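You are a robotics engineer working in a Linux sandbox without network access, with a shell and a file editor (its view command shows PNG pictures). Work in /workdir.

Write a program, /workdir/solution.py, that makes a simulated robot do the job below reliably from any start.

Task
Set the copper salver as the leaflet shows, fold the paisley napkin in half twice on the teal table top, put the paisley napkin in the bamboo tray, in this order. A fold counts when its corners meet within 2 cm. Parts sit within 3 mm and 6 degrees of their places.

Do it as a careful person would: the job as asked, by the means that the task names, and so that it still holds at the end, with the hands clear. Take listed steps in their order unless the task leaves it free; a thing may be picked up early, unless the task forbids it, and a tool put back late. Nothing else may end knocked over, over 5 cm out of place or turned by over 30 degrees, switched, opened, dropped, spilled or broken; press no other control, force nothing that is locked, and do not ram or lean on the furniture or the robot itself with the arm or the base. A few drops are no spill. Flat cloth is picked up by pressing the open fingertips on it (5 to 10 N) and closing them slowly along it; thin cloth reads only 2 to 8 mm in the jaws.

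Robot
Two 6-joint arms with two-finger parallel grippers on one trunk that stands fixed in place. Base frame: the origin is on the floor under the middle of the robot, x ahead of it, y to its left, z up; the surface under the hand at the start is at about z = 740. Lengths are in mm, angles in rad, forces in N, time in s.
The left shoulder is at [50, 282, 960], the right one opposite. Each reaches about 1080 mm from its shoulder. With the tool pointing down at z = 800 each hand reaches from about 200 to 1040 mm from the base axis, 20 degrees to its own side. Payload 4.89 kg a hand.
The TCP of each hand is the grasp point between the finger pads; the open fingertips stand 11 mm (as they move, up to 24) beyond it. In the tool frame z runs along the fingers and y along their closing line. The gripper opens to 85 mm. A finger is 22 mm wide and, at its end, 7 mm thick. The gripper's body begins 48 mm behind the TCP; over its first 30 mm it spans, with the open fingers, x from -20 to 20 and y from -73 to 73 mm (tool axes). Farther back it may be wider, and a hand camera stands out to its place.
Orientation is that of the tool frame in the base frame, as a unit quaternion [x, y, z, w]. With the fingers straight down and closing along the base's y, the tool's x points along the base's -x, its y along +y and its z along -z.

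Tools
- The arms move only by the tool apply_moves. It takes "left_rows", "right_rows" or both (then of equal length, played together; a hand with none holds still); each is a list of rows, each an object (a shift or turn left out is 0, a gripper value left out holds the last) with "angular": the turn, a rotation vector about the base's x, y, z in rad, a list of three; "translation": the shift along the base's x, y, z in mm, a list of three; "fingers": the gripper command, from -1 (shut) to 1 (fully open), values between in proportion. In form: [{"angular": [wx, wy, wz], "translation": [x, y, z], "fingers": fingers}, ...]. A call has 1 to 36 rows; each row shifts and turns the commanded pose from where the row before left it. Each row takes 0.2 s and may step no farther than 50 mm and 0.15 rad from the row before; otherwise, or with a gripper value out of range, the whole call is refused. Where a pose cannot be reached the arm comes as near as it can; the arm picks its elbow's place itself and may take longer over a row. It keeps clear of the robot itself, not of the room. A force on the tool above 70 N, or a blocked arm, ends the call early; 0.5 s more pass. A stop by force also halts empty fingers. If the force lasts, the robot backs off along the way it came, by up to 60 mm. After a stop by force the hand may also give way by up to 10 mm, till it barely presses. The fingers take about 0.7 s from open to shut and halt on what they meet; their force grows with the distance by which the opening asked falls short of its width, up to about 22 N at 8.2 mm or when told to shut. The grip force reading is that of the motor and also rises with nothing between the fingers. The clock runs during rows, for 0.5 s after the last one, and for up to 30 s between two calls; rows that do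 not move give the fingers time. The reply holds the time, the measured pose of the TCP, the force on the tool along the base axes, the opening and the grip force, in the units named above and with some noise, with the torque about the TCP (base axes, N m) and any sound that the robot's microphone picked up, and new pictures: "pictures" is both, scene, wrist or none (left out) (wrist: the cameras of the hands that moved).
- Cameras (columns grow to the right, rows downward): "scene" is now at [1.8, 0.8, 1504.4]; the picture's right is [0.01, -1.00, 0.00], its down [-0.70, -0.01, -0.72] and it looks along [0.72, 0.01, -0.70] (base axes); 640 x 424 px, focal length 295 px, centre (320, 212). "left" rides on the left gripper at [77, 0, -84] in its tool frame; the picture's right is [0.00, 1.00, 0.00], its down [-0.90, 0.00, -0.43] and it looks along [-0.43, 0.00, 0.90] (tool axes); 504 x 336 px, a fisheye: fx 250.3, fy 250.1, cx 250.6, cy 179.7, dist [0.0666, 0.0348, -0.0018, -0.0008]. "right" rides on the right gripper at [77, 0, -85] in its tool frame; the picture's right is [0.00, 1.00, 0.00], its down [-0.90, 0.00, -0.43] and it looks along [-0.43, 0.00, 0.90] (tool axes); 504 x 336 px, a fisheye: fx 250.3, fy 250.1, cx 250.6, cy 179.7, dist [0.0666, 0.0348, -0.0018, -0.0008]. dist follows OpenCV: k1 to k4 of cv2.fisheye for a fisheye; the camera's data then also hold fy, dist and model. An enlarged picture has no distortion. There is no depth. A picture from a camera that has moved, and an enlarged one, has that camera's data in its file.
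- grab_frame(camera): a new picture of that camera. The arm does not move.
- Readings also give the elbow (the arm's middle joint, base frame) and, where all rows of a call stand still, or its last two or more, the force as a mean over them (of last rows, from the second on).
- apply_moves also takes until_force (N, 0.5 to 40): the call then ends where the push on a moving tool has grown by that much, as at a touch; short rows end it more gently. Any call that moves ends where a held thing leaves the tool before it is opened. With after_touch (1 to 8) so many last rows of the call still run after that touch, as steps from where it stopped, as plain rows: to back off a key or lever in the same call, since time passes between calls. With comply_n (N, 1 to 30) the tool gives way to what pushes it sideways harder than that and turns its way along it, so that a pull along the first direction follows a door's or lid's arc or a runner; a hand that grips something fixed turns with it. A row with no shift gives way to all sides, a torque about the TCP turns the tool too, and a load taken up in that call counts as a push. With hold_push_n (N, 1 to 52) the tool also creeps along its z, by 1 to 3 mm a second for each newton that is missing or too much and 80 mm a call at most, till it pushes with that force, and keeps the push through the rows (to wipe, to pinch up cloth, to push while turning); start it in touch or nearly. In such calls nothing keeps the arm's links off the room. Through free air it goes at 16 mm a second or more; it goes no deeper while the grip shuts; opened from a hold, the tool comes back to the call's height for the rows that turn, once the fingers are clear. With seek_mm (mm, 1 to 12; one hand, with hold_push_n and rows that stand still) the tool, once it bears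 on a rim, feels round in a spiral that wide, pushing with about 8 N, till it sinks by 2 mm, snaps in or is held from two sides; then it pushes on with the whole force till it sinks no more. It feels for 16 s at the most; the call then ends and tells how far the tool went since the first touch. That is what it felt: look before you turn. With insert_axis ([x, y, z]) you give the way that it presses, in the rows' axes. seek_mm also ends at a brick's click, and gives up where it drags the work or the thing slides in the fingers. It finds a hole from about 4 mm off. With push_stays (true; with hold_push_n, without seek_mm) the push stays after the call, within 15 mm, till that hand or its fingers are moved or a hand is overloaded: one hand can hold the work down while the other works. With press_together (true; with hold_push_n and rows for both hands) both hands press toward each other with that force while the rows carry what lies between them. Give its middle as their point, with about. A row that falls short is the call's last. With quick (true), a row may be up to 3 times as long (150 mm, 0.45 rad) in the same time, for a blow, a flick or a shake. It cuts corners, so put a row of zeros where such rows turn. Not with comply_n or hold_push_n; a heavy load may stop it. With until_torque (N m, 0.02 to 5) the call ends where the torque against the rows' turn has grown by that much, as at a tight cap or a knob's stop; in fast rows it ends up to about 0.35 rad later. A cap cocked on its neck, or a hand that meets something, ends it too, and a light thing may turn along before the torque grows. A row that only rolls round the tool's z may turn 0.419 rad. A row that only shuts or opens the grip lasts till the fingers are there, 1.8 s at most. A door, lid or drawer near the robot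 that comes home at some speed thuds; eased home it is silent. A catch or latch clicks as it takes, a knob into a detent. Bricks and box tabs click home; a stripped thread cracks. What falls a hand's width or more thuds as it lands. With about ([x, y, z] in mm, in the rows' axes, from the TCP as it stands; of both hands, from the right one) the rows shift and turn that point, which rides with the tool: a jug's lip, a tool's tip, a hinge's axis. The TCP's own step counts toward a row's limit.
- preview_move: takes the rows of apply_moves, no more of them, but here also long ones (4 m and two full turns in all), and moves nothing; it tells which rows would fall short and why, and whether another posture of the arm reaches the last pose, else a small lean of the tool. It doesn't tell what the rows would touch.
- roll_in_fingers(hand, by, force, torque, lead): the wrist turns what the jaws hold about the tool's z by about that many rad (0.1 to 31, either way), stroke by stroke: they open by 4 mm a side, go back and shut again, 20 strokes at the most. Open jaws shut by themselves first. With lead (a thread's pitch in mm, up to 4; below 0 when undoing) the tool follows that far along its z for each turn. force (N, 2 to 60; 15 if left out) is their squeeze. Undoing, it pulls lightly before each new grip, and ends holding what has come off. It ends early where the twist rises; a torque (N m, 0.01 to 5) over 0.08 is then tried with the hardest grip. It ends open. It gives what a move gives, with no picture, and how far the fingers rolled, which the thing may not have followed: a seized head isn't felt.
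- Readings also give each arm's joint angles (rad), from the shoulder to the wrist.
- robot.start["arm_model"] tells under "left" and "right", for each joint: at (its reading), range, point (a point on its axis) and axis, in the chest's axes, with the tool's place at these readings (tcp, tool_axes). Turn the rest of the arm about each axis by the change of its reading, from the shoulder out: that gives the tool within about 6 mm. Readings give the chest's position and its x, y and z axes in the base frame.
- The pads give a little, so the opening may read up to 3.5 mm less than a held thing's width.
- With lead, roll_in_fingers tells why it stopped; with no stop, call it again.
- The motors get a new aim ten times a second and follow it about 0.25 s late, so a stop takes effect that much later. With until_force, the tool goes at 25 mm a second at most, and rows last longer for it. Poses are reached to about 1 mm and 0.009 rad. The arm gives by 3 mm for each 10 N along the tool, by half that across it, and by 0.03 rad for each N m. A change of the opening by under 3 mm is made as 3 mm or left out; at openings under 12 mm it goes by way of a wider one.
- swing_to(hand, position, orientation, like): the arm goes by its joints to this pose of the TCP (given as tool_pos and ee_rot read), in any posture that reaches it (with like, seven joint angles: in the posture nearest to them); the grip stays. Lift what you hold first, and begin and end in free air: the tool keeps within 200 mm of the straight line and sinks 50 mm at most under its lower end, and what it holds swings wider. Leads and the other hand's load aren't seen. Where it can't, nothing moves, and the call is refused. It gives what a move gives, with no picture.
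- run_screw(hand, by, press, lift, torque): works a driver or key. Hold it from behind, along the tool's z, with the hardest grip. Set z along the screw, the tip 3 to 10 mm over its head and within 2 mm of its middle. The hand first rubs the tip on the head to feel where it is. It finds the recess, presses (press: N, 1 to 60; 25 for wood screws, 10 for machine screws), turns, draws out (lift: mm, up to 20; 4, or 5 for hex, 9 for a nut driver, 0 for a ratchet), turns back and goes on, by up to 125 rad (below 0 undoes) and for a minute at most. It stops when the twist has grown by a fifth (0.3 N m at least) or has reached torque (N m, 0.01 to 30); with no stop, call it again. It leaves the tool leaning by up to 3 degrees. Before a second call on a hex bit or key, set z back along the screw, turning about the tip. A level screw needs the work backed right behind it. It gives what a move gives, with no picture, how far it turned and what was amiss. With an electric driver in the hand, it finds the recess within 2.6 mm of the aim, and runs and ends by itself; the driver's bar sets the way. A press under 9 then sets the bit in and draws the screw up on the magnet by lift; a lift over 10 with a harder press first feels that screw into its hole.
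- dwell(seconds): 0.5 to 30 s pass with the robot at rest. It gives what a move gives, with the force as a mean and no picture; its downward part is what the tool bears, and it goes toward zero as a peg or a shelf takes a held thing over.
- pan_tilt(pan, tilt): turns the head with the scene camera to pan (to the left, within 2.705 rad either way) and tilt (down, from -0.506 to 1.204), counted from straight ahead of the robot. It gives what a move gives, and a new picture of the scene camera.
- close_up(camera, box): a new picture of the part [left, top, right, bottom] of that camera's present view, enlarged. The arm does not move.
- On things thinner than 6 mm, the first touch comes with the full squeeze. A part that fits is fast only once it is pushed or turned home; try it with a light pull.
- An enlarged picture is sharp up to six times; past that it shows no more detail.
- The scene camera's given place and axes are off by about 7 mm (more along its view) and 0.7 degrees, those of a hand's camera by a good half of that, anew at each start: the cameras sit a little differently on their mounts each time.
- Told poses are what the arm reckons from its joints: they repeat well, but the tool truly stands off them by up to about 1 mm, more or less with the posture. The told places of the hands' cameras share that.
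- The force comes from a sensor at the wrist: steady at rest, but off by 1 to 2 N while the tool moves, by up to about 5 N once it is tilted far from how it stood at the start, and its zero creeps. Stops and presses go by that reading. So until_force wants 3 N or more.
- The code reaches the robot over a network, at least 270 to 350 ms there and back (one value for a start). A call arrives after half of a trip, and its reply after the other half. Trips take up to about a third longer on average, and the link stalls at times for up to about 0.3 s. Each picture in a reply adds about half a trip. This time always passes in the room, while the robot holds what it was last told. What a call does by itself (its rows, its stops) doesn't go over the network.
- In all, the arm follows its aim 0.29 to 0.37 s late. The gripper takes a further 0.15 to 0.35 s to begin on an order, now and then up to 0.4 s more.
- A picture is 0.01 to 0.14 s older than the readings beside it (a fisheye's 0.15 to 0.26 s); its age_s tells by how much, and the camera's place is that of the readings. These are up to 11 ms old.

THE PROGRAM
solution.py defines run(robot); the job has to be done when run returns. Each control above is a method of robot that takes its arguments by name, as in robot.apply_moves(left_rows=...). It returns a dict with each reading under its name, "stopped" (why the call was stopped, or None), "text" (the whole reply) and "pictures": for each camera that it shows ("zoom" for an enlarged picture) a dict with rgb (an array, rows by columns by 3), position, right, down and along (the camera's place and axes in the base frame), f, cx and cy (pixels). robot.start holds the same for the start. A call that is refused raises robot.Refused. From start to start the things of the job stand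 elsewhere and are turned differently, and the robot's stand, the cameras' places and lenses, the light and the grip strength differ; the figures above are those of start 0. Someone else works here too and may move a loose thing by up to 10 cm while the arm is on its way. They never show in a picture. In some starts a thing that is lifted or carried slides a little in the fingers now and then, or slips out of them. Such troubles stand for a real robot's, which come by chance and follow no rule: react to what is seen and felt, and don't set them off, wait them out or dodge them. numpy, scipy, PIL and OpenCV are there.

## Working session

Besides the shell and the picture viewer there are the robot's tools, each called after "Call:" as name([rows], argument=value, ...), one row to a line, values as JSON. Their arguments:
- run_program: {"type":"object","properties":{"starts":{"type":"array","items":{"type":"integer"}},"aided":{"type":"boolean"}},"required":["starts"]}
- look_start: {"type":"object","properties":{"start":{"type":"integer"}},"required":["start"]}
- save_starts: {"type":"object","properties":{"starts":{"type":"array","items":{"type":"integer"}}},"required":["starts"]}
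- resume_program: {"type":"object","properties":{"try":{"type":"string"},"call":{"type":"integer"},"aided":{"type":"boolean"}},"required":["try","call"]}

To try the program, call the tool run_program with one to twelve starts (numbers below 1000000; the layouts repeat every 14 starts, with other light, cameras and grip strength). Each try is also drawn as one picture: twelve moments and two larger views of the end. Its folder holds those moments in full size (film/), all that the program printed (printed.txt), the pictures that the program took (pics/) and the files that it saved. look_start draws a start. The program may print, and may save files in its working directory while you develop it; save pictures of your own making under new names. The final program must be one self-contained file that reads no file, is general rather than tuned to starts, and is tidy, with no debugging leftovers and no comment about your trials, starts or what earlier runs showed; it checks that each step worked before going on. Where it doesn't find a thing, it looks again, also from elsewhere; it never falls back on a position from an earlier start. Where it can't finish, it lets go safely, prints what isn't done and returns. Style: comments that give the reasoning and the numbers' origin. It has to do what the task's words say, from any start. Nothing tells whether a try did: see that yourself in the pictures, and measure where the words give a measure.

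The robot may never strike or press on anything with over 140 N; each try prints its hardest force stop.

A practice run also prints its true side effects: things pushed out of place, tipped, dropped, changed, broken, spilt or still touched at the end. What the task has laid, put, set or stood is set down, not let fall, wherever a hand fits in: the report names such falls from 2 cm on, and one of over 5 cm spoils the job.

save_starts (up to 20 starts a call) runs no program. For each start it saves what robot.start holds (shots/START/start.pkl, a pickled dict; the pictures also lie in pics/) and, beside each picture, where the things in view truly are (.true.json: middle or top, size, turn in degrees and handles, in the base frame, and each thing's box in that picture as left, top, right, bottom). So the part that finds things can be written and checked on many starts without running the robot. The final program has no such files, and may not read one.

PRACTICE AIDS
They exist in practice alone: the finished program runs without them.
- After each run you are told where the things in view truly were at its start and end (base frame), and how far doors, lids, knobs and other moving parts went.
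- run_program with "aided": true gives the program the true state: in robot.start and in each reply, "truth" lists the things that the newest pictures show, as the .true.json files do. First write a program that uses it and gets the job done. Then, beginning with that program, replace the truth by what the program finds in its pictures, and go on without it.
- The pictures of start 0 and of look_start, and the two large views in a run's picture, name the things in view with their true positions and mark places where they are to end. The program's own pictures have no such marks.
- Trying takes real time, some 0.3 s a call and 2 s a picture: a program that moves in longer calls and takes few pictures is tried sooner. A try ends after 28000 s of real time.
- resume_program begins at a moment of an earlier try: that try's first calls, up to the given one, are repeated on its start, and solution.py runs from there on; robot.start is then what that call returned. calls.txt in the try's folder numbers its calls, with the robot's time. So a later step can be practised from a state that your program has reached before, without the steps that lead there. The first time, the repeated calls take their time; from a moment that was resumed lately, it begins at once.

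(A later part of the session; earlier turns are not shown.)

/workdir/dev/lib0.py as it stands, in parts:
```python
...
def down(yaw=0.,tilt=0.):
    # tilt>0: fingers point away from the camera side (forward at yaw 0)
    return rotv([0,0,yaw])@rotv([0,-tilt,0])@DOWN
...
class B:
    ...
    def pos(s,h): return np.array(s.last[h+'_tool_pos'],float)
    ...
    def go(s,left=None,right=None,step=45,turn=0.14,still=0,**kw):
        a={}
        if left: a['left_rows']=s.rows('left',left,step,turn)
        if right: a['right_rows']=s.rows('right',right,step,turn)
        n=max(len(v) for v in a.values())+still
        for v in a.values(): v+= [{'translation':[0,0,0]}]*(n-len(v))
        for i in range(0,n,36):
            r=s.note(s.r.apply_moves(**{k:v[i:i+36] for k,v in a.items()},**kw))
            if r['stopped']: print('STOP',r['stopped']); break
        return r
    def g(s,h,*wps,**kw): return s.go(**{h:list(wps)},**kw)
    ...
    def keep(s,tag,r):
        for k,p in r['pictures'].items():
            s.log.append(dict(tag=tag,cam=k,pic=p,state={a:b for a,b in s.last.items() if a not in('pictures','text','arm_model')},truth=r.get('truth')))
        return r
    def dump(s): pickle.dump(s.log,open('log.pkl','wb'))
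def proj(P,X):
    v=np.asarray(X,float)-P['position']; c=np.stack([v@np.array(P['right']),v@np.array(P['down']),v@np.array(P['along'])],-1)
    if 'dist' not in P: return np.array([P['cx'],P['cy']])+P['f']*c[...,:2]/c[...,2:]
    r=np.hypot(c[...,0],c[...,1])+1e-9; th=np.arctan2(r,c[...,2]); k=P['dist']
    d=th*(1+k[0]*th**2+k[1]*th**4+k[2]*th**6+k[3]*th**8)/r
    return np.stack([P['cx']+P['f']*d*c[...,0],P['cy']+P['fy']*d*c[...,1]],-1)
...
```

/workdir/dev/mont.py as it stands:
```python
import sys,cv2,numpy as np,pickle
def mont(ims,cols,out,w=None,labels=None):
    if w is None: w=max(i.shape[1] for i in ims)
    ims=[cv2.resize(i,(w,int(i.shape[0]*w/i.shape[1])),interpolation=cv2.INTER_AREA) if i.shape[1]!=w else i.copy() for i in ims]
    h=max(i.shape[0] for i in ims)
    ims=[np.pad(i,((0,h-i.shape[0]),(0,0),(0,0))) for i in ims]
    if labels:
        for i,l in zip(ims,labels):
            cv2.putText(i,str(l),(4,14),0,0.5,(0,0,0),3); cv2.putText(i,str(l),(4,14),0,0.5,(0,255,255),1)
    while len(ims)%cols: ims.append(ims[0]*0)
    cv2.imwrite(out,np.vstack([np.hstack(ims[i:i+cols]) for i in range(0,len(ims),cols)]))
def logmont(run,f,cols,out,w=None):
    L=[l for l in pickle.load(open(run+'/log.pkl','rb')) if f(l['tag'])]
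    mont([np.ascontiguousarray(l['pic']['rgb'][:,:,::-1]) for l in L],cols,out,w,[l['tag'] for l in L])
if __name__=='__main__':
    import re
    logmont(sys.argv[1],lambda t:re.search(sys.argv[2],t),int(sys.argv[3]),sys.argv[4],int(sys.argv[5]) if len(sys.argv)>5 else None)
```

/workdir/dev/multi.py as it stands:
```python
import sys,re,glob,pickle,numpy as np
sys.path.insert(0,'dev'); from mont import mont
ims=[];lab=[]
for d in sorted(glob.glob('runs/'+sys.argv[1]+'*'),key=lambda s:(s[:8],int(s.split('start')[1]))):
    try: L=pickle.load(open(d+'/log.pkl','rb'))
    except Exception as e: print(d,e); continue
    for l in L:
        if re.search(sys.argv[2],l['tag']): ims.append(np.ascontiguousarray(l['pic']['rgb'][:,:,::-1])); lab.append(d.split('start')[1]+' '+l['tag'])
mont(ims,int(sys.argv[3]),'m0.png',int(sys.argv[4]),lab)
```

View /workdir/m0.png

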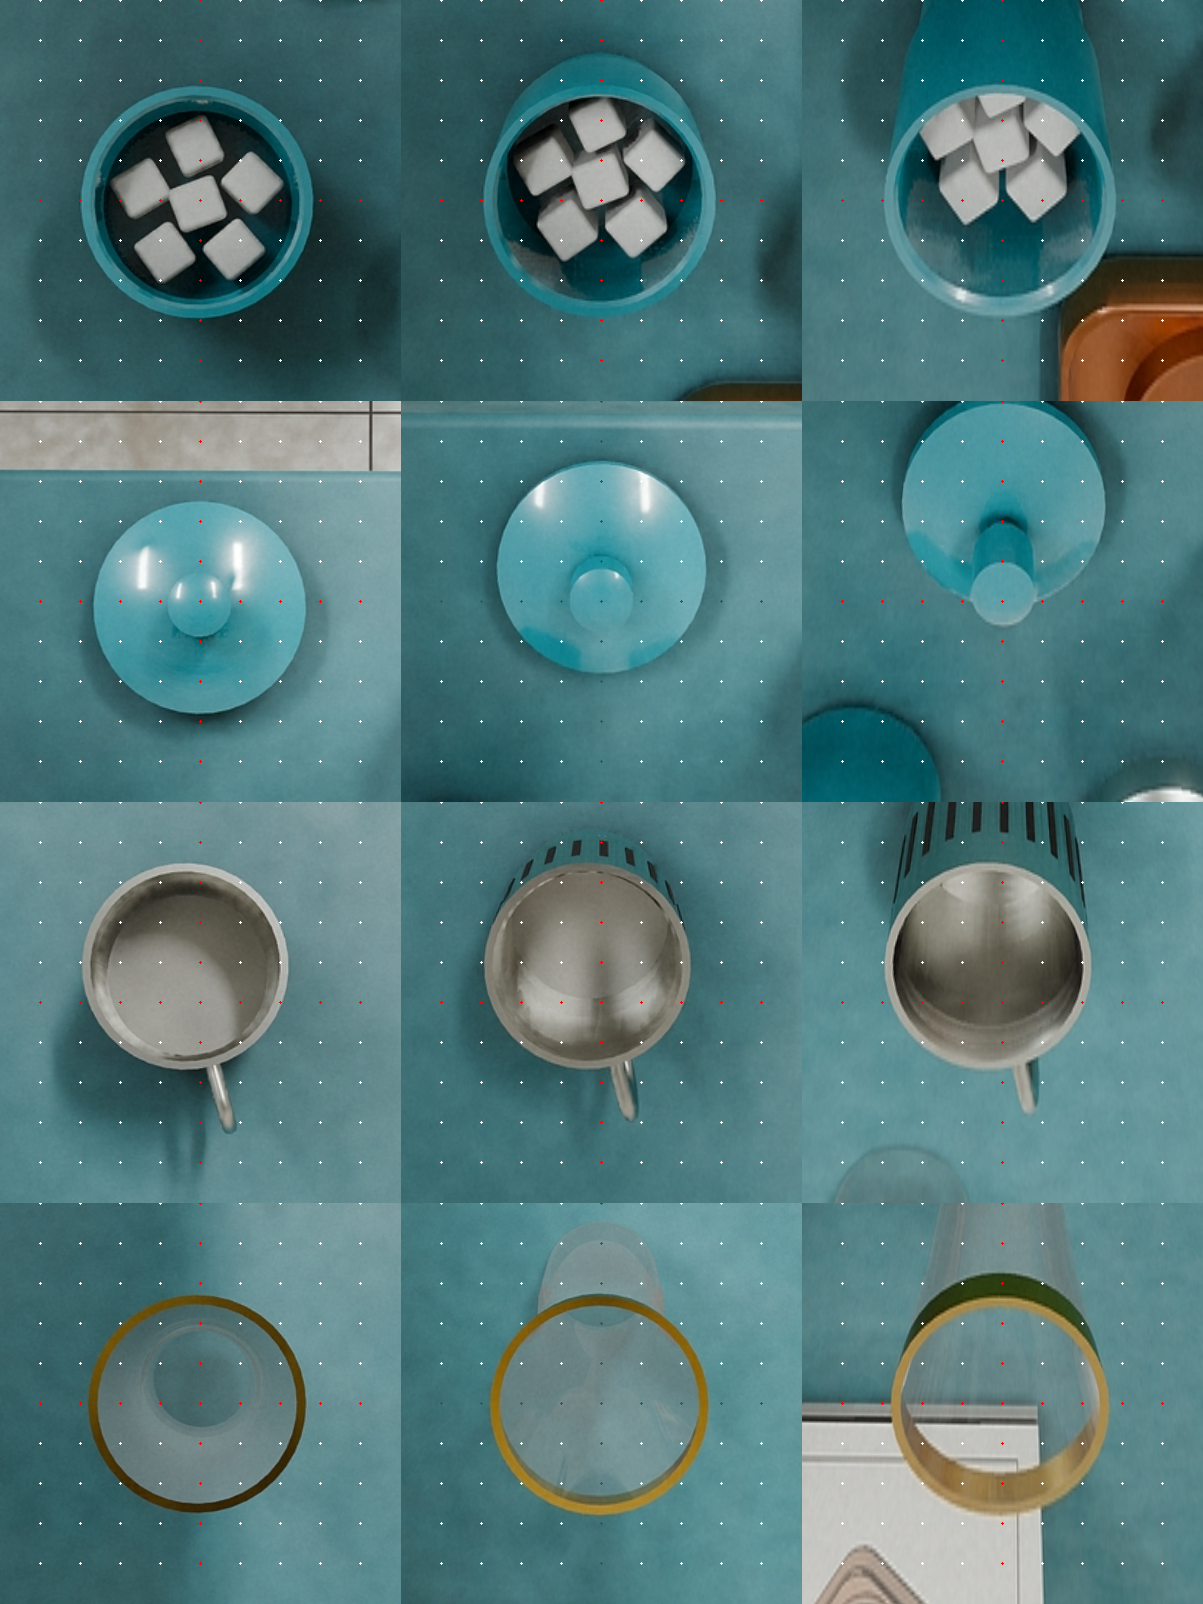

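View /workdir/m1.png

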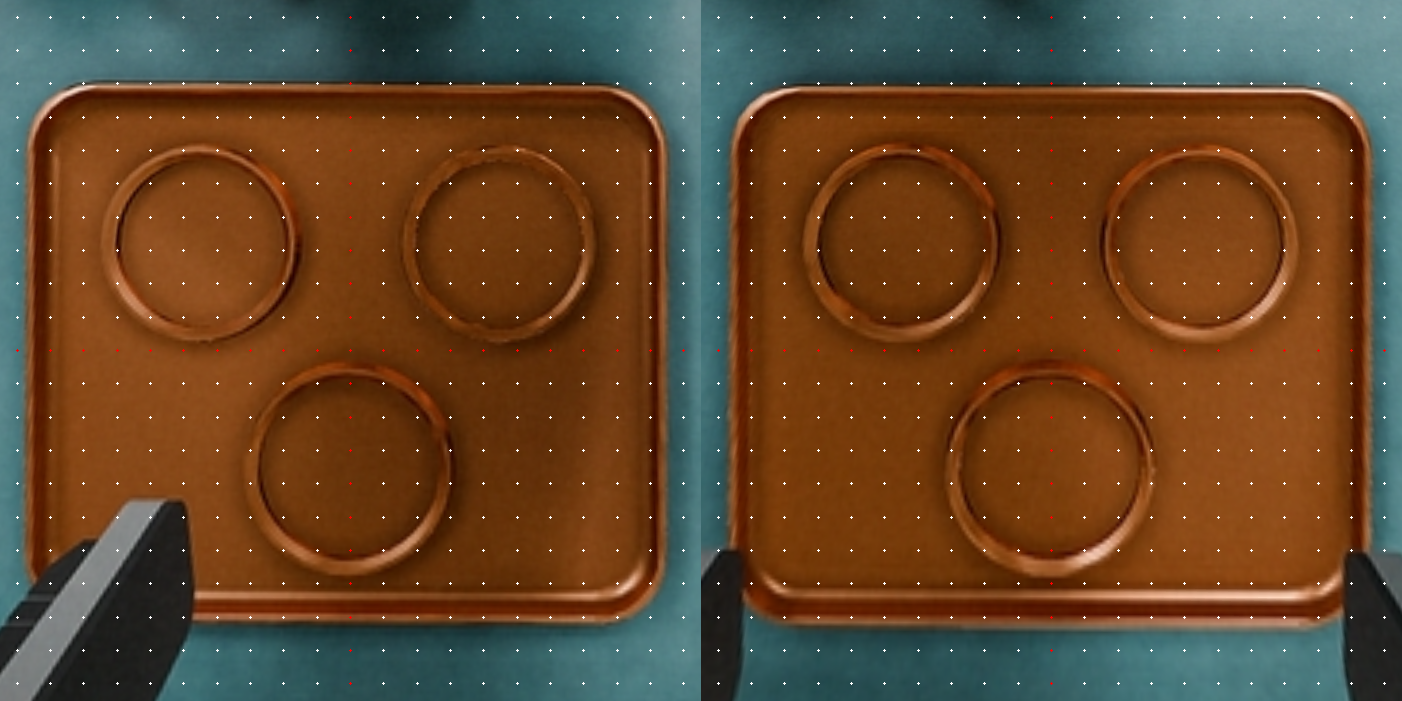

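```bash
cd /workdir
cat > dev/t1.py <<'E'
def P3(p,z): return np.array([p[0],p[1],z],float)
def zoom(b,h,tag,X,half):
    P=b.r.grab_frame(camera=h)['pictures'][h] if h not in b.last['pictures'] else b.last['pictures'][h]
    u=proj(P,np.array(X)+half*np.array([[1,1,0],[1,-1,0],[-1,1,0],[-1,-1,0]])); c=(u.min(0)+u.max(0))/2; k=(u.max(0)-u.min(0)).max()/2
    H,W=P['rgb'].shape[:2]; k=min(k,H/2-1); c=np.clip(c,k,[W-k,H-k])
    return b.keep(tag,b.r.close_up(camera=h,box=[int(c[0]-k),int(c[1]-k),int(c[0]+k),int(c[1]+k)]))
def find(r,name,near):
    c=[t for t in r['truth'] if t['name']==name]
    if not c: return None
    t=min(c,key=lambda t:np.linalg.norm(np.array(t['centre'][:2])-near[:2])); p=np.array(t['centre'][:2]); a=np.radians(t['yaw'])
    if name=='glass holder': p=p-9.3*np.array([np.cos(a),np.sin(a)])
    return p,a,t
RAD={'sugar pot':(29,40),'sugar pot lid':(29,31),'glass holder':(26,40),'guest glass':(27,80)}
def clear(p,yaw,tip,W,obs):
    y=np.array([-np.sin(yaw),np.cos(yaw)]); x=np.array([np.cos(yaw),np.sin(yaw)]); m=99
    for q,r,top in obs:
        h=top+5-tip
        if h<0: continue
        e=max(W/2+8+max(0,h-15)*.5,66 if h>50 else 0); hw=11 if h<35 else 20
        d=q-p; m=min(m,np.hypot(max(abs(d@x)-hw,0),max(abs(d@y)-e,0))-r)
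    return m
def setyaw(b,p,yaw):
    # turn by way of small steps so that the wrist goes the intended way
    n=int(abs(yaw-b.yaw)/1.5)+1; p0=b.pos('left')
    w=[(p0+(p-p0)*(i+1)/n,down(b.yaw+(yaw-b.yaw)*(i+1)/n)) for i in range(n)]; b.yaw=yaw
    return w
def run(robot):
    b=B(robot)
    try: main(b)
    finally: b.dump()
def main(b):
    robot=b.r; h='left'; b.yaw=0
    b.keep('scene',b.go(left=[([480,480,1000],down(0))],right=[([480,-560,1000],down(0))],pictures='scene',still=1))
    T=b.last['truth']; tr={t['name']:t for t in T}
    S=np.array(tr['copper salver']['centre'][:2]); N=np.array(tr['paisley napkin']['centre'][:2])
    c=N+[-40,60]
    for i,(yaw,z,d) in enumerate([(0,900,-30),(-1.5,860,-30),(-2.9,900,-30),(-1.5,980,-60)]):
        p=P3(c+d*np.array([np.cos(yaw),np.sin(yaw)]),z)
        b.keep('cal%d'%i,b.g(h,*setyaw(b,p,yaw),still=3,pictures='wrist'))
    b.g(h,*setyaw(b,P3(S+[-100,0],1000),0))
    for i,(dx,dy) in enumerate([(-90,-50),(-90,190),(40,190),(40,-20)]):
        b.keep('sur%d'%i,b.g(h,(P3(S+[dx,dy],980),down(0,-0.3)),still=3,pictures='wrist'))
    b.g(h,(None,down(0)))
    things=[]
    for t in T:
        if t['name'] in RAD: things.append([t['name'],*find(dict(truth=[t]),t['name'],S)[:2]])
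    print([(n,p.round().tolist()) for n,p,a in things])
    jobs=[('sugar pot',(36,0),743,775,72),('sugar pot lid',(36,0),778,782,36),('glass holder',(-32,-45),743,776,66),('glass holder',(-32,45),743,776,66),('guest glass',(-32,-45),746,816,68),('guest glass',(-32,45),746,816,68)]
    done=[]
    for k,(name,off,zb,zg,W) in enumerate(jobs):
      for attempt in range(3):
        th=min([t for t in things if t[0]==name and not any(t is d for d in done)],key=lambda t:np.linalg.norm(t[1]-S))
        obs=[]
        for t in things:
            if t is th: continue
            obs.append((t[1],RAD[t[0]][0],740+RAD[t[0]][1]+(5 if any(t is d for d in done) else 0)))
            if t[0]=='glass holder': obs.append((t[1]+36*np.array([np.cos(t[2]),np.sin(t[2])]),9,778))
        goal=S+off; tip=zg-21; best=None
        for y0 in np.arange(-3.2,1.9,0.05):
            if name=='glass holder':
                rel=(y0-th[2]+np.pi/2)%np.pi-np.pi/2
                if abs(rel)>0.8: continue
                y1s=[y for y in y0-np.pi/2-th[2]+2*np.pi*np.arange(-1,2) if -3.2<y<1.9]
            else: rel=0; y1s=[0] if 'sugar' in name else [-np.pi/2]
            for y1 in y1s:
                s=min(clear(th[1],y0,tip,W,obs),15)+min(clear(goal,y1,tip+zb-740,W,[o for o in obs if np.linalg.norm(o[0]-goal)>20]),10)-abs(y1-y0)*1.5-8*abs(rel)-0.5*abs(y0)
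                if best is None or s>best[0]: best=(s,y0,y1)
        s,y0,y1=best; f=np.array([np.cos(y0),np.sin(y0)])
        tag='j%da%d'%(k,attempt)
        b.g(h,(P3(b.pos(h),900),None,85),*setyaw(b,P3(th[1],900),y0))
        r=b.keep(tag+'pre',b.g(h,(P3(th[1],865),None),still=3,pictures='wrist'))
        zoom(b,h,tag+'prez',P3(th[1],740+RAD[name][1]),55)
        p,a,t=find(r,name,th[1])
        if np.linalg.norm(p-th[1])>3:
            print('MOVED',name,th[1],p,a); th[1],th[2]=p,a; continue
        b.g(h,(P3(p,865),None,W),still=2)
        b.g(h,(P3(p,zg),None),step=20,until_force=12)
        r=b.keep(tag+'at',b.g(h,(None,None),still=1,pictures='wrist'))
        b.g(h,(None,None,0),still=2); w=b.last['left_width']
        r=b.keep(tag+'lift',b.g(h,(P3(p,zg+20),None),step=10,still=2,pictures='wrist')); q=find(r,name,p)
        zoom(b,h,tag+'liftz',P3(p,760+RAD[name][1]),45)
        print(tag,name,'y0 %.2f y1 %.2f'%(y0,y1),'w',w,b.last['left_width'],b.last['left_grip_force'],'F',b.last['left_contact_force'],q and ((q[0]-b.pos(h)[:2]).round(1),q[2]['foot_top_z'][0],q[2]['tilt']))
        if b.last['left_width']<8:
            b.g(h,(None,None,W),still=2); b.keep(tag+'lost',b.g(h,(P3(p,900),None),pictures='wrist')); q=find(b.last,name,p); print('LOST',q); th[1],th[2]=q[:2]; continue
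        b.g(h,(P3(p,zg+95),None),step=25); b.g(h,*setyaw(b,P3(goal,zg+95),y1),step=30)
        r=b.keep(tag+'over',b.g(h,(P3(goal,zg+zb-740+(52 if name=='guest glass' else 18)),None),step=20,still=2,pictures='wrist')); q=find(r,name,goal)
        zoom(b,h,tag+'overz',b.pos(h)-[0,0,10],55)
        print('   over',b.last['left_width'],q and ((q[0]-b.pos(h)[:2]).round(1),round(q[2]['foot_top_z'][0]-b.pos(h)[2]+zg-740,1),q[2]['tilt'],q[2]['yaw']))
        if b.last['left_width']<8:
            b.g(h,(None,None,W),still=2); b.keep(tag+'lost',b.g(h,(P3(goal,950),None),pictures='both')); print('LOST',b.last['truth']); return
        b.g(h,(P3(goal,zg+zb-740+8),None),step=4,until_force=5)
        r=b.g(h,(P3(goal,zg+zb-740-8),None),step=1,until_force=4); z=b.pos(h)[2]-zg+740; F=b.last['left_contact_force']
        b.g(h,(None,None,W),still=3)
        b.g(h,(P3(goal,b.pos(h)[2]+45),None),step=15)
        r=b.keep(tag+'post',b.g(h,(P3(goal,b.pos(h)[2]+45),None,85),still=3,pictures='wrist')); q=find(r,name,goal)
        zoom(b,h,tag+'postz',P3(goal,zb+RAD[name][1]),55)
        print('   set z %.1f'%z,F,(q[0]-goal).round(1),q[2]['foot_top_z'],q[2]['tilt'],q[2]['yaw'])
        th[1],th[2]=q[:2]; done.append(th); break
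    b.g(h,*setyaw(b,P3(S+[-30,0],950),0)); b.keep('end',b.g(h,(None,down(0,-.3)),still=3,pictures='wrist')); zoom(b,h,'endz',P3(S,780),110)
E
cat dev/lib0.py dev/t1.py > solution.py; sed -i "s/if r\['stopped'\]: print('STOP',r\['stopped'\]); break/if r['stopped']:\n                if 'until_force' not in kw: print('STOP',r['stopped'])\n                break/" dev/lib0.py; cat dev/lib0.py dev/t1.py > solution.py; python3 -c "import solution"
```

```text
(no output)
```

Call:
run_program(starts=[0,1], aided=true)

```text
start 0: the program crashed; ended at 3 s after 1 calls; force stops 0; side effects: none; picture: runs/014_start0/film.png
truly, at the start (base frame, mm): glass holder middle [730.0, 412.0, 760.0], turned 16.0 degrees; guest glass middle [853.0, 381.0, 780.0], turned 100.0 degrees; glass holder middle [740.0, 170.0, 760.0], turned 85.0 degrees; guest glass middle [657.0, 194.0, 780.0], turned -88.0 degrees; sugar pot middle [726.0, 67.0, 760.0], turned 111.0 degrees; sugar pot lid middle [628.0, 111.0, 755.0], turned 106.0 degrees; paisley napkin middle [830.0, -179.0, 740.0], its own corners [[651.0, -4.0, 741.0], [658.0, -347.0, 741.0], [1000.0, -347.0, 741.0], [993.0, -3.0, 741.0]], 100% lying open; teal table top top [963.0, -150.0, 740.0], turned -90.0 degrees; guest basket top [866.0, -507.0, 745.0], turned -89.0 degrees; copper salver middle [878.0, 180.0, 746.0], turned -90.0 degrees
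truly, at the end (base frame, mm): glass holder middle [730.0, 412.0, 760.0], turned 16.0 degrees; guest glass middle [853.0, 381.0, 780.0], turned 100.0 degrees; glass holder middle [740.0, 170.0, 760.0], turned 85.0 degrees; guest glass middle [657.0, 194.0, 780.0], turned -88.0 degrees; sugar pot middle [726.0, 67.0, 760.0], turned 111.0 degrees; sugar pot lid middle [628.0, 111.0, 755.0], turned 106.0 degrees; paisley napkin middle [830.0, -179.0, 740.0], its own corners [[651.0, -4.0, 741.0], [658.0, -347.0, 741.0], [1000.0, -347.0, 741.0], [993.0, -3.0, 741.0]], 100% lying open; teal table top top [963.0, -150.0, 740.0], turned -90.0 degrees; guest basket top [866.0, -507.0, 745.0], turned -89.0 degrees
Traceback (most recent call last):
  File "solution.py", line 107, in run
    try: main(b)
         ~~~~^^^
  File "solution.py", line 113, in main
    S=np.array(tr['copper salver']['centre'][:2]); N=np.array(tr['paisley napkin']['centre'][:2])
               ~~^^^^^^^^^^^^^^^^^
KeyError: 'copper salver'

start 1: the program crashed; ended at 3 s after 1 calls; force stops 0; side effects: none; picture: runs/014_start1/film.png
truly, at the start (base frame, mm): glass holder middle [898.0, 386.0, 760.0], turned 142.0 degrees; guest glass middle [674.0, 375.0, 780.0], turned -159.0 degrees; glass holder middle [738.0, 134.0, 760.0], turned 89.0 degrees; guest glass middle [645.0, 181.0, 780.0], turned 70.0 degrees; sugar pot middle [747.0, 46.0, 760.0], turned -88.0 degrees; sugar pot lid middle [646.0, 69.0, 755.0], turned -104.0 degrees; paisley napkin middle [814.0, -178.0, 740.0], its own corners [[626.0, -13.0, 741.0], [652.0, -355.0, 741.0], [993.0, -336.0, 741.0], [966.0, 5.0, 741.0]], 100% lying open; teal table top top [963.0, -150.0, 740.0], turned -90.0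 degrees; guest basket top [765.0, -528.0, 745.0], turned -79.0 degrees; copper salver middle [878.0, 180.0, 746.0], turned -90.0 degrees; bamboo tray middle [765.0, -528.0, 754.0], turned -79.0 degrees
truly, at the end (base frame, mm): glass holder middle [898.0, 386.0, 760.0], turned 142.0 degrees; guest glass middle [674.0, 375.0, 780.0], turned -159.0 degrees; glass holder middle [738.0, 134.0, 760.0], turned 89.0 degrees; guest glass middle [645.0, 181.0, 780.0], turned 70.0 degrees; sugar pot middle [747.0, 46.0, 760.0], turned -88.0 degrees; sugar pot lid middle [646.0, 69.0, 755.0], turned -104.0 degrees; paisley napkin middle [814.0, -178.0, 740.0], its own corners [[626.0, -13.0, 741.0], [652.0, -355.0, 741.0], [993.0, -336.0, 741.0], [966.0, 5.0, 741.0]], 100% lying open; teal table top top [963.0, -150.0, 740.0], turned -90.0 degrees; guest basket top [765.0, -528.0, 745.0], turned -79.0 degrees; bamboo tray middle [765.0, -528.0, 754.0], turned -79.0 degrees
Traceback (most recent call last):
  File "solution.py", line 107, in run
    try: main(b)
         ~~~~^^^
  File "solution.py", line 113, in main
    S=np.array(tr['copper salver']['centre'][:2]); N=np.array(tr['paisley napkin']['centre'][:2])
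               ~~^^^^^^^^^^^^^^^^^
KeyError: 'copper salver'
```

```bash
cd /workdir; python3 dev/multi.py 014 scene 2 640
```

```text
(no output)
```

View /workdir/m0.png

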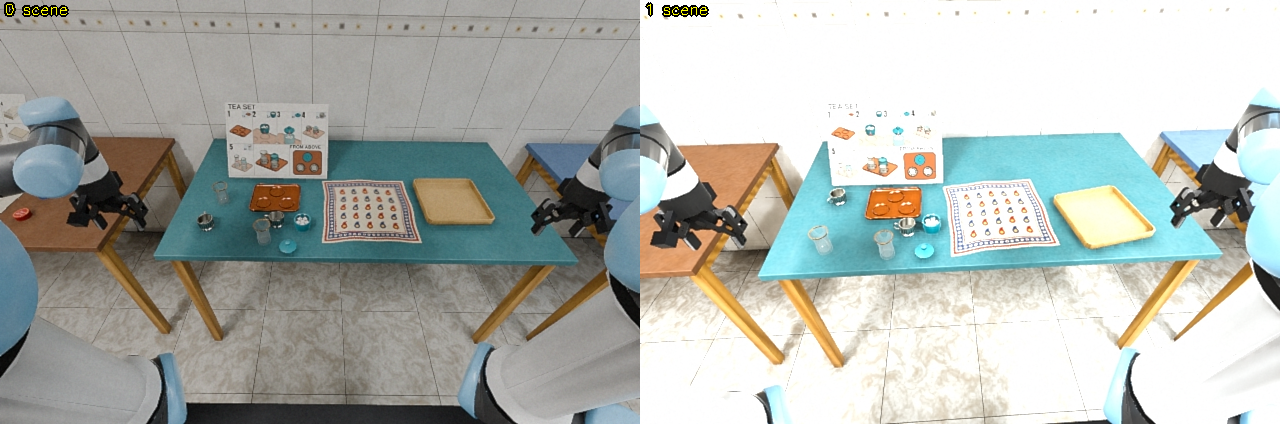

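```bash
cd /workdir; python3 - <<'E'
s=open('dev/t1.py').read()
s=s.replace("S=np.array(tr['copper salver']['centre'][:2]);","S=np.array(tr['teal table top']['top'][:2])+[-85,330];")
open('dev/t1.py','w').write(s)
E
cat dev/lib0.py dev/t1.py > solution.py
```

```text
(no output)
```

Call:
run_program(starts=[0,1], aided=true)

```text
start 0: the program ran to its end; ended at 158 s after 75 calls; force stops 0; side effects: none; picture: runs/015_start0/film.png
truly, at the start (base frame, mm): glass holder middle [730.0, 412.0, 760.0], turned 16.0 degrees; guest glass middle [853.0, 381.0, 780.0], turned 100.0 degrees; glass holder middle [740.0, 170.0, 760.0], turned 85.0 degrees; guest glass middle [657.0, 194.0, 780.0], turned -88.0 degrees; sugar pot middle [726.0, 67.0, 760.0], turned 111.0 degrees; sugar pot lid middle [628.0, 111.0, 755.0], turned 106.0 degrees; paisley napkin middle [830.0, -179.0, 740.0], its own corners [[651.0, -4.0, 741.0], [658.0, -347.0, 741.0], [1000.0, -347.0, 741.0], [993.0, -3.0, 741.0]], 100% lying open; teal table top top [963.0, -150.0, 740.0], turned -90.0 degrees; guest basket top [866.0, -507.0, 745.0], turned -89.0 degrees; copper salver middle [878.0, 180.0, 746.0], turned -90.0 degrees
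truly, at the end (base frame, mm): glass holder middle [730.0, 412.0, 760.0], turned 16.0 degrees; guest glass middle [853.0, 381.0, 780.0], turned 100.0 degrees; glass holder middle [792.0, 151.0, 771.0], turned -34.0 degrees; guest glass middle [657.0, 194.0, 780.0], turned -88.0 degrees; sugar pot middle [915.0, 180.0, 764.0], turned 106.0 degrees; sugar pot lid middle [915.0, 180.0, 792.0], turned 80.0 degrees; paisley napkin middle [830.0, -179.0, 740.0], its own corners [[651.0, -4.0, 741.0], [658.0, -347.0, 741.0], [1000.0, -347.0, 741.0], [993.0, -3.0, 741.0]], 100% lying open; teal table top top [963.0, -150.0, 740.0], turned -90.0 degrees; guest basket top [866.0, -507.0, 745.0], turned -89.0 degrees; copper salver middle [878.0, 180.0, 746.0], turned -90.0 degrees; tea leaflet middle [1106.0, 186.0, 873.0], turned -90.0 degrees
', 'centre': [702.0, 83.0, 760.0], 'size': [58.0, 58.0, 40.0], 'yaw': 114.0, 'tilt': 0, 'foot_top_z': [740.0, 780.0]})
j0a1 sugar pot y0 0.15 y1 0.00 w 58.0 58.0 22.1 F [-0.2, -0.2, -1.1] (array([ 0. , -0.8]), 760.0, 0)
   over 58.0 (array([-0.3, -0.5]), np.float64(0.3), 0, 106.0)
   set z 744.0 [-0.4, 0.4, 0.5] [1. 0.] [744.0, 784.0] 0 106.0
j1a0 sugar pot lid y0 0.45 y1 0.00 w 15.7 15.7 21.5 F [-0.1, -0.1, -0.4] (array([0.6, 0.3]), 759.0, 0)
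   over 15.7 (array([ 1. , -0.4]), np.float64(-0.3), 0, 80.0)
   set z 776.8 [0.1, 0.0, 0.6] [1. 0.] [777.0, 808.0] 0 80.0
j2a0 glass holder y0 1.85 y1 -1.20 w 50.4 50.4 22.1 F [-0.3, -0.1, -0.7] (array([ 0.3, -0.8]), 760.0, 0)
STOP stopped in row 16 (left hand): the held thing left the tool; the commanded pose is now the measured one
   over 0.0 (array([-61.3,  21.4]), np.float64(-25.7), 23, -34.0)
LOST [{'name': 'glass holder', 'centre': [730.0, 412.0, 760.0], 'size': [71.0, 52.0, 40.0], 'yaw': 16.0, 'tilt': 0, 'foot_top_z': [740.0, 780.0]}, {'name': 'guest glass', 'centre': [853.0, 381.0, 780.0], 'size': [54.0, 51.0, 80.0], 'yaw': 100.0, 'tilt': 0, 'foot_top_z': [740.0, 820.0]}, {'name': 'glass holder', 'centre': [792.0, 151.0, 771.0], 'size': [71.0, 52.0, 40.0], 'yaw': -34.0, 'tilt': 23, 'foot_top_z': [735.0, 807.0]}, {'name': 'guest glass', 'centre': [657.0, 194.0, 780.0], 'size': [54.0, 51.0, 80.0], 'yaw': -88.0, 'tilt': 0, 'foot_top_z': [740.0, 820.0]}, {'name': 'sugar pot', 'centre': [915.0, 180.0, 764.0], 'size': [58.0, 58.0, 40.0], 'yaw': 106.0, 'tilt': 0, 'foot_top_z': [744.0, 784.0]}, {'name': 'sugar pot lid', 'centre': [915.0, 180.0, 792.0], 'size': [58.0, 58.0, 31.0], 'yaw': 80.0, 'tilt': 0, 'foot_top_z': [777.0, 808.0]}, {'name': 'paisley napkin', 'centre': [830.0, -179.0, 740.0], 'corners': [[993.0, -3.0, 741.0], [651.0, -4.0, 741.0], [658.0, -347.0, 741.0], [1000.0, -347.0, 741.0]], 'top_z': 742.0, 'own_corners': [[651.0, -4.0, 741.0], [658.0, -347.0, 741.0], [1000.0, -347.0, 741.0], [993.0, -3.0, 741.0]], 'lies_open': 1.0}, {'name': 'teal table top', 'top': [963.0, -150.0, 740.0], 'size': [1380.0, 730.0], 'yaw': -90.0}, {'name': 'guest basket', 'top': [866.0, -507.0, 745.0], 'size': [235.0, 235.0], 'yaw': -89.0}, {'name': 'copper salver', 'centre': [878.0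, 180.0, 746.0], 'size': [190.0, 160.0, 12.0], 'yaw': -90.0, 'tilt': 0, 'foot_top_z': [740.0, 752.0]}, {'name': 'tea leaflet', 'centre': [1106.0, 186.0, 873.0], 'size': [420.0, 193.0, 265.0], 'yaw': -90.0, 'tilt': 0, 'foot_top_z': [740.0, 1005.0]}]

start 1: the program ran to its end; ended at 272 s after 128 calls; force stops 0; side effects: none; picture: runs/015_start1/film.png
truly, at the start (base frame, mm): glass holder middle [898.0, 386.0, 760.0], turned 142.0 degrees; guest glass middle [674.0, 375.0, 780.0], turned -159.0 degrees; glass holder middle [738.0, 134.0, 760.0], turned 89.0 degrees; guest glass middle [645.0, 181.0, 780.0], turned 70.0 degrees; sugar pot middle [747.0, 46.0, 760.0], turned -88.0 degrees; sugar pot lid middle [646.0, 69.0, 755.0], turned -104.0 degrees; paisley napkin middle [814.0, -178.0, 740.0], its own corners [[626.0, -13.0, 741.0], [652.0, -355.0, 741.0], [993.0, -336.0, 741.0], [966.0, 5.0, 741.0]], 100% lying open; teal table top top [963.0, -150.0, 740.0], turned -90.0 degrees; guest basket top [765.0, -528.0, 745.0], turned -79.0 degrees; copper salver middle [878.0, 180.0, 746.0], turned -90.0 degrees; bamboo tray middle [765.0, -528.0, 754.0], turned -79.0 degrees
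truly, at the end (base frame, mm): glass holder middle [847.0, 216.0, 764.0], turned -90.0 degrees; guest glass middle [847.0, 225.0, 794.0], turned -160.0 degrees; glass holder middle [846.0, 126.0, 764.0], turned -90.0 degrees; guest glass middle [846.0, 135.0, 794.0], turned 64.0 degrees; sugar pot middle [914.0, 179.0, 764.0], turned -59.0 degrees; sugar pot lid middle [914.0, 180.0, 792.0], turned -104.0 degrees; paisley napkin middle [814.0, -178.0, 740.0], its own corners [[626.0, -13.0, 741.0], [652.0, -355.0, 741.0], [993.0, -336.0, 741.0], [966.0, 5.0, 741.0]], 100% lying open; teal table top top [963.0, -150.0, 740.0], turned -90.0 degrees; guest basket top [765.0, -528.0, 745.0], turned -79.0 degrees; copper salver middle [878.0, 180.0, 746.0], turned -90.0 degrees; tea leaflet middle [1090.0, 214.0, 873.0], turned -91.0 degrees; bamboo tray middle [765.0, -528.0, 754.0], turned -79.0 degrees
[('glass holder', [905.0, 380.0]), ('guest glass', [674.0, 375.0]), ('glass holder', [738.0, 125.0]), ('guest glass', [645.0, 181.0]), ('sugar pot', [747.0, 46.0]), ('sugar pot lid', [646.0, 69.0])]
j0a0 sugar pot y0 -0.60 y1 0.00 w 58.1 58.1 44.9 F [-0.7, 0.0, -1.1] (array([-0.8,  0.1]), 759.0, 0)
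   over 57.8 (array([-1. , -0.3]), np.float64(-2.0), 0, -59.0)
   set z 746.0 [-0.1, -0.4, 0.9] [ 0. -1.] [744.0, 784.0] 0 -59.0
j1a0 sugar pot lid y0 -0.00 y1 0.00 w 15.6 15.6 44.9 F [-0.6, 0.2, -0.4] (array([0.3, 0.5]), 759.0, 0)
   over 15.6 (array([ 0.5, -0.1]), np.float64(-0.7), 0, -104.0)
   set z 777.4 [0.1, -0.2, 0.6] [0. 0.] [777.0, 808.0] 0 -104.0
j2a0 glass holder y0 -1.60 y1 1.56 w 51.3 51.3 43.9 F [0.0, -0.1, -0.5] (array([ 0. , -0.1]), 759.0, 0)
   over 51.3 (array([-0.1, -0.5]), np.float64(-0.6), 0, -90.0)
   set z 744.8 [-0.1, 0.5, 1.3] [0.  0.3] [744.0, 784.0] 0 -90.0
j3a0 glass holder y0 -0.65 y1 1.58 w 51.3 51.3 44.7 F [0.1, 0.1, -1.0] (array([-0.2, -0. ]), 759.0, 0)
   over 51.3 (array([-0.4,  0.6]), np.float64(-0.7), 0, -90.0)
   set z 744.5 [-0.2, 0.0, 1.4] [0.  0.3] [744.0, 784.0] 0 -90.0
j4a0 guest glass y0 -1.55 y1 -1.57 w 53.2 53.2 45.0 F [-0.1, 0.3, -1.1] (array([-0.2, -0.4]), 759.0, 0)
   over 53.2 (array([-0.1, -0.1]), np.float64(-15.9), 0, 64.0)
   set z 770.2 [-0.2, 0.6, 1.8] [0. 0.] [754.0, 834.0] 0 64.0
j5a0 guest glass y0 -1.55 y1 -1.57 w 51.3 51.3 45.0 F [0.0, 0.2, -0.5] (array([0.7, 0.1]), 759.0, 1)
   over 51.3 (array([ 0.7, -0.2]), np.float64(-1.3), 1, -160.0)
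   set z 754.7 [0.1, 0.0, 2.2] [1. 0.] [754.0, 834.0] 0 -160.0
```

```bash
cd /workdir
python3 dev/mont.py runs/015_start1 'j[0124]a0(pre|lift|over|post)z' 4 m0.png 340;  python3 dev/mont.py runs/015_start1 'sur|j[0124]a0over$' 4 m1.png 420; cat runs/015_start0/calls.txt | tail -12
```

```text
64 133.9 s apply_moves
65 138.4 s apply_moves
66 139.7 s apply_moves
67 142.4 s apply_moves
68 144.2 s apply_moves
69 144.7 s close_up
70 146.4 s apply_moves
71 150.3 s apply_moves
72 152.7 s apply_moves
73 153.2 s close_up
74 155.7 s apply_moves
75 157.4 s apply_moves
```

View /workdir/m0.png

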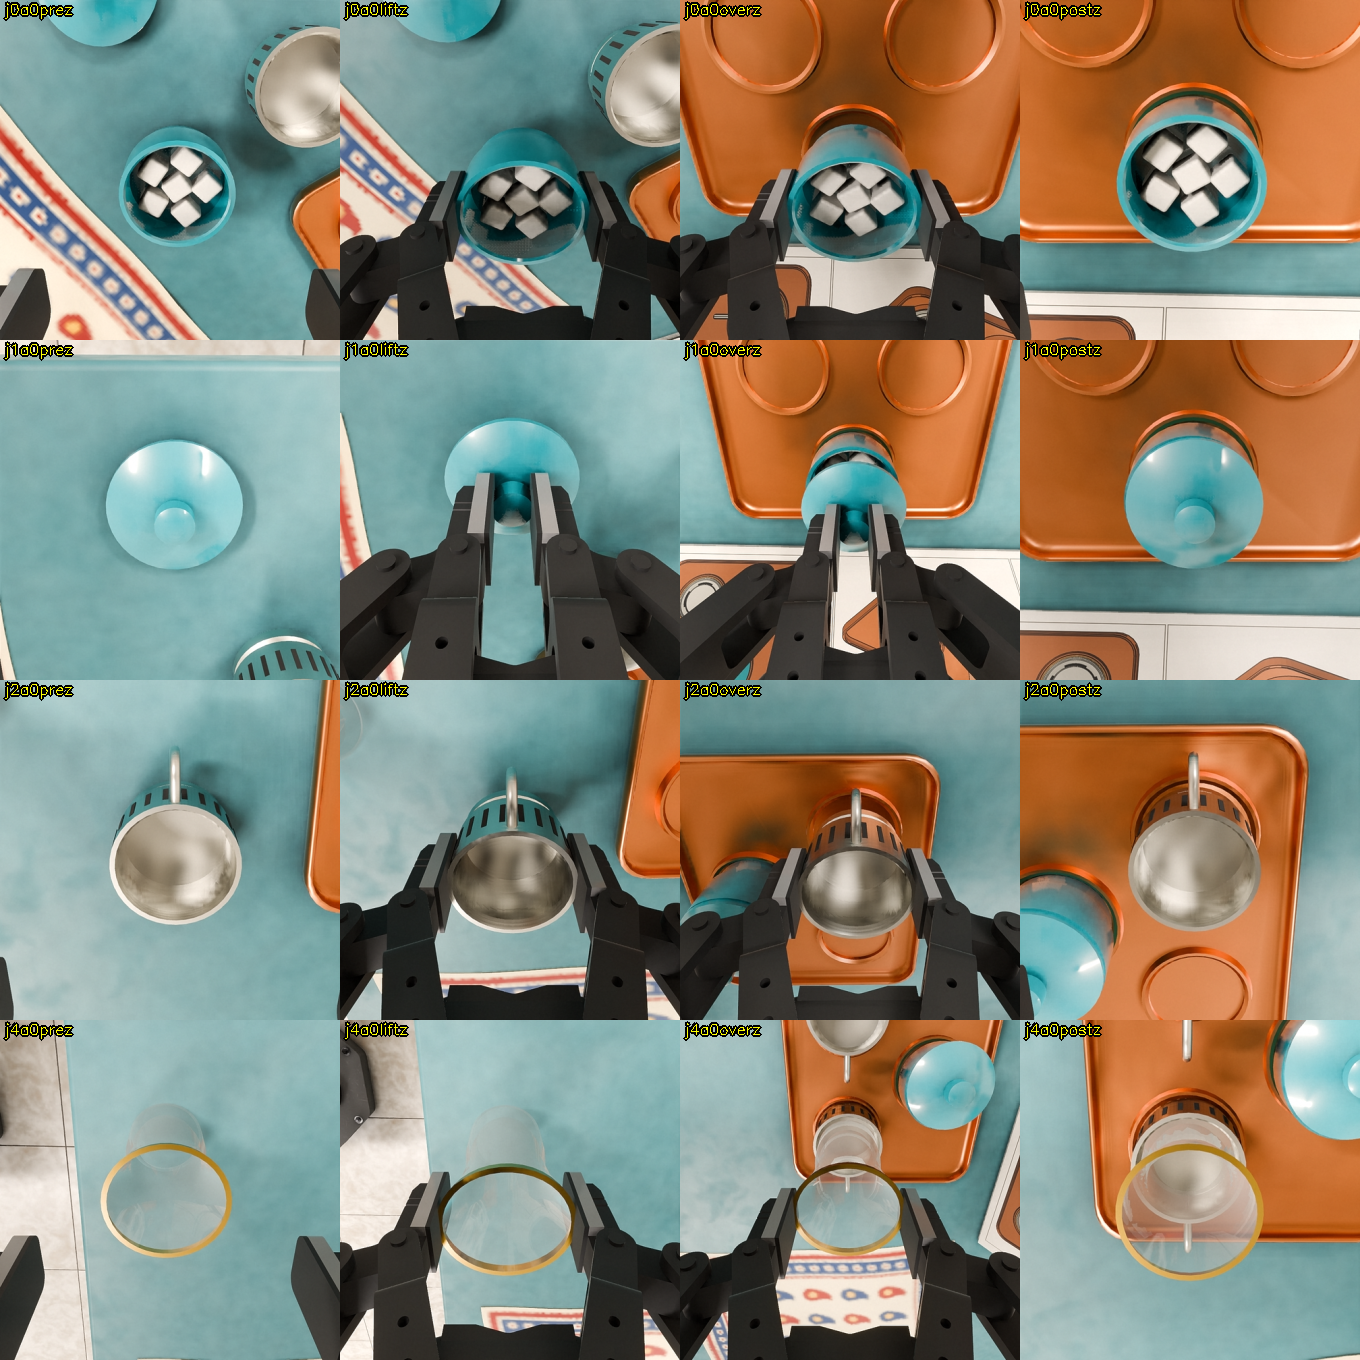

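View /workdir/m1.png

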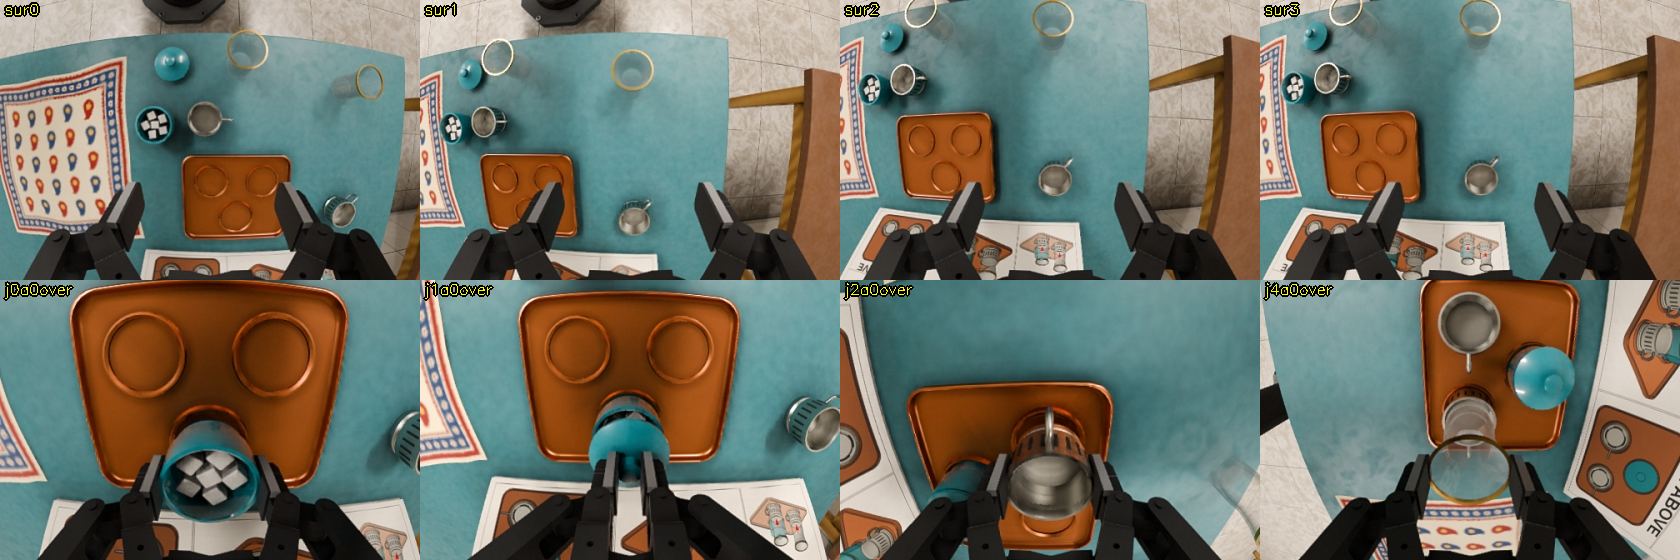

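```bash
cd /workdir; python3 - <<'E'
import pickle
L=pickle.load(open('runs/015_start1/log.pkl','rb'))
for e in L:
    if e['tag'].startswith('sur'): print(e['tag'],e['state']['left_tool_pos'],e['state']['stopped'],list(e['state'].keys()) if e['tag']=='sur0' else '')
E
python3 - <<'E'
s=open('/workdir/dev/t1.py').read()
s=s.replace("""    for i,(dx,dy) in enumerate([(-90,-50),(-90,190),(40,190),(40,-20)]):
        b.keep('sur%d'%i,b.g(h,(P3(S+[dx,dy],980),down(0,-0.3)),still=3,pictures='wrist'))""",
"""    for i,(dx,dy,t) in enumerate([(-130,-50,-.3),(-130,70,-.3),(-130,190,-.3),(-50,190,-.1),(-50,70,-.1),(-50,-50,-.1)]):
        b.keep('sur%d'%i,b.g(h,(P3(S+[dx,dy],960),down(0,t)),still=3,pictures='wrist'))
    zoom(b,h,'salz',P3(S,750),110)""")
s=s.replace("(36,0),743,775","(36,0),744,775").replace("778,782,36","777,782,36").replace("743,776","744,776").replace("746,816","754,812")
s=s.replace("""b.g(h,(P3(p,zg+95),None),step=25); b.g(h,*setyaw(b,P3(goal,zg+95),y1),step=30)
""","""def need(q):
            z=zg+28
            for o,r,top in obs:
                d=np.linalg.norm(o-q)-r-6
                if d<(44 if name=='glass holder' else 30): z=max(z,zg+top+14-740)
                elif d<50: z=max(z,zg+top+8-tip)
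                elif d<75: z=max(z,zg+top-tip-40)
            return z
        n=int(max(np.linalg.norm(goal-p)/20,abs(y1-y0)/.14))+2; Q=np.linspace(p,goal,n); Z=np.array([need(q) for q in Q]); Z=np.array([max(Z-12*np.maximum(0,abs(np.arange(n)-i)-1)) for i in range(n)])
        t0=b.last['time']; r=b.g(h,*[(P3(q,z),down(y)) for q,z,y in zip(Q,Z,np.linspace(y0,y1,n))],step=30,turn=.145); b.yaw=y1
        if r['stopped']:
            print('   slip after %.1f s at'%(r['time']-t0),r['left_tool_pos'],'height',r['left_tool_pos'][2]-zg)
            b.yaw=y0+(y1-y0)*np.linalg.norm(b.pos(h)[:2]-p)/np.linalg.norm(goal-p); p=b.pos(h)[:2]; f=np.array([np.cos(b.yaw),np.sin(b.yaw)])
            b.g(h,(P3(p,880),None),step=20); b.keep(tag+'lost0',b.g(h,(None,None,85),still=3,pictures='wrist')); zoom(b,h,tag+'lost0z',P3(p,780),70)
            b.keep(tag+'lost1',b.g(h,(P3(p+60*f,920),None),still=3,pictures='wrist')); zoom(b,h,tag+'lost1z',P3(p,780),70)
            q=find(b.last,name,p); print('   LOST',q[0].round(),q[2]['tilt'],q[2]['foot_top_z']); th[1],th[2]=q[:2]
            if q[2]['tilt']>30: return
            continue
""")
s=s.replace("(52 if name=='guest glass' else 18)","(44 if name=='guest glass' else 22)")
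s=s.replace("print([(n,p.round().tolist()) for n,p,a in things])","")
s=s.replace("""        print(tag,name,'y0 %.2f y1 %.2f'%(y0,y1),'w',w,b.last['left_width'],b.last['left_grip_force'],'F',b.last['left_contact_force'],q and ((q[0]-b.pos(h)[:2]).round(1),q[2]['foot_top_z'][0],q[2]['tilt']))
""","""        if abs(q[2]['foot_top_z'][0]-760)>2 or q[2]['tilt']>1: print(tag,name,'lift w',w,b.last['left_width'],b.last['left_grip_force'],(q[0]-b.pos(h)[:2]).round(1),q[2]['foot_top_z'][0],q[2]['tilt'])
""")
s=s.replace("""        print('   over',b.last['left_width'],q and ((q[0]-b.pos(h)[:2]).round(1),round(q[2]['foot_top_z'][0]-b.pos(h)[2]+zg-740,1),q[2]['tilt'],q[2]['yaw']))
""","""        dz=q[2]['foot_top_z'][0]-b.pos(h)[2]+zg-740
        if abs(dz)>2 or q[2]['tilt']>1: print(tag,name,'over',b.last['left_width'],b.last['left_grip_force'],(q[0]-b.pos(h)[:2]).round(1),round(dz,1),q[2]['tilt'],q[2]['yaw'])
""")
s=s.replace("print('LOST',b.last['truth']); return","print('LOST late'); return")
s=s.replace("        print('   set z %.1f'%z,F,","        if np.linalg.norm(q[0]-goal)>1.6 or q[2]['tilt']>0 or abs(q[2]['foot_top_z'][0]-zb)>1: print(tag,'   set z %.1f'%z,F,")
open('/workdir/dev/t1.py','w').write(s)
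E
cat dev/lib0.py dev/t1.py > solution.py; python3 -c "import solution"
```

```text
sur0 [787.6, 129.9, 979.7] None ['stopped', 'time', 'left_tool_pos', 'left_ee_rot', 'left_contact_force', 'left_mean force', 'left_torque', 'left_width', 'left_grip_force', 'left_joint angles', 'left_elbow', 'right_tool_pos', 'right_ee_rot', 'right_contact_force', 'right_mean force', 'right_torque', 'right_width', 'right_grip_force', 'right_joint angles', 'right_elbow', "left joints allow a turn about the tool's z of", 'chest position', 'chest axes', 'head pan, tilt', 'truth']
sur1 [788.5, 370.0, 979.7] None 
sur2 [860.2, 369.8, 980.0] None 
sur3 [861.2, 359.4, 978.5] None 
```

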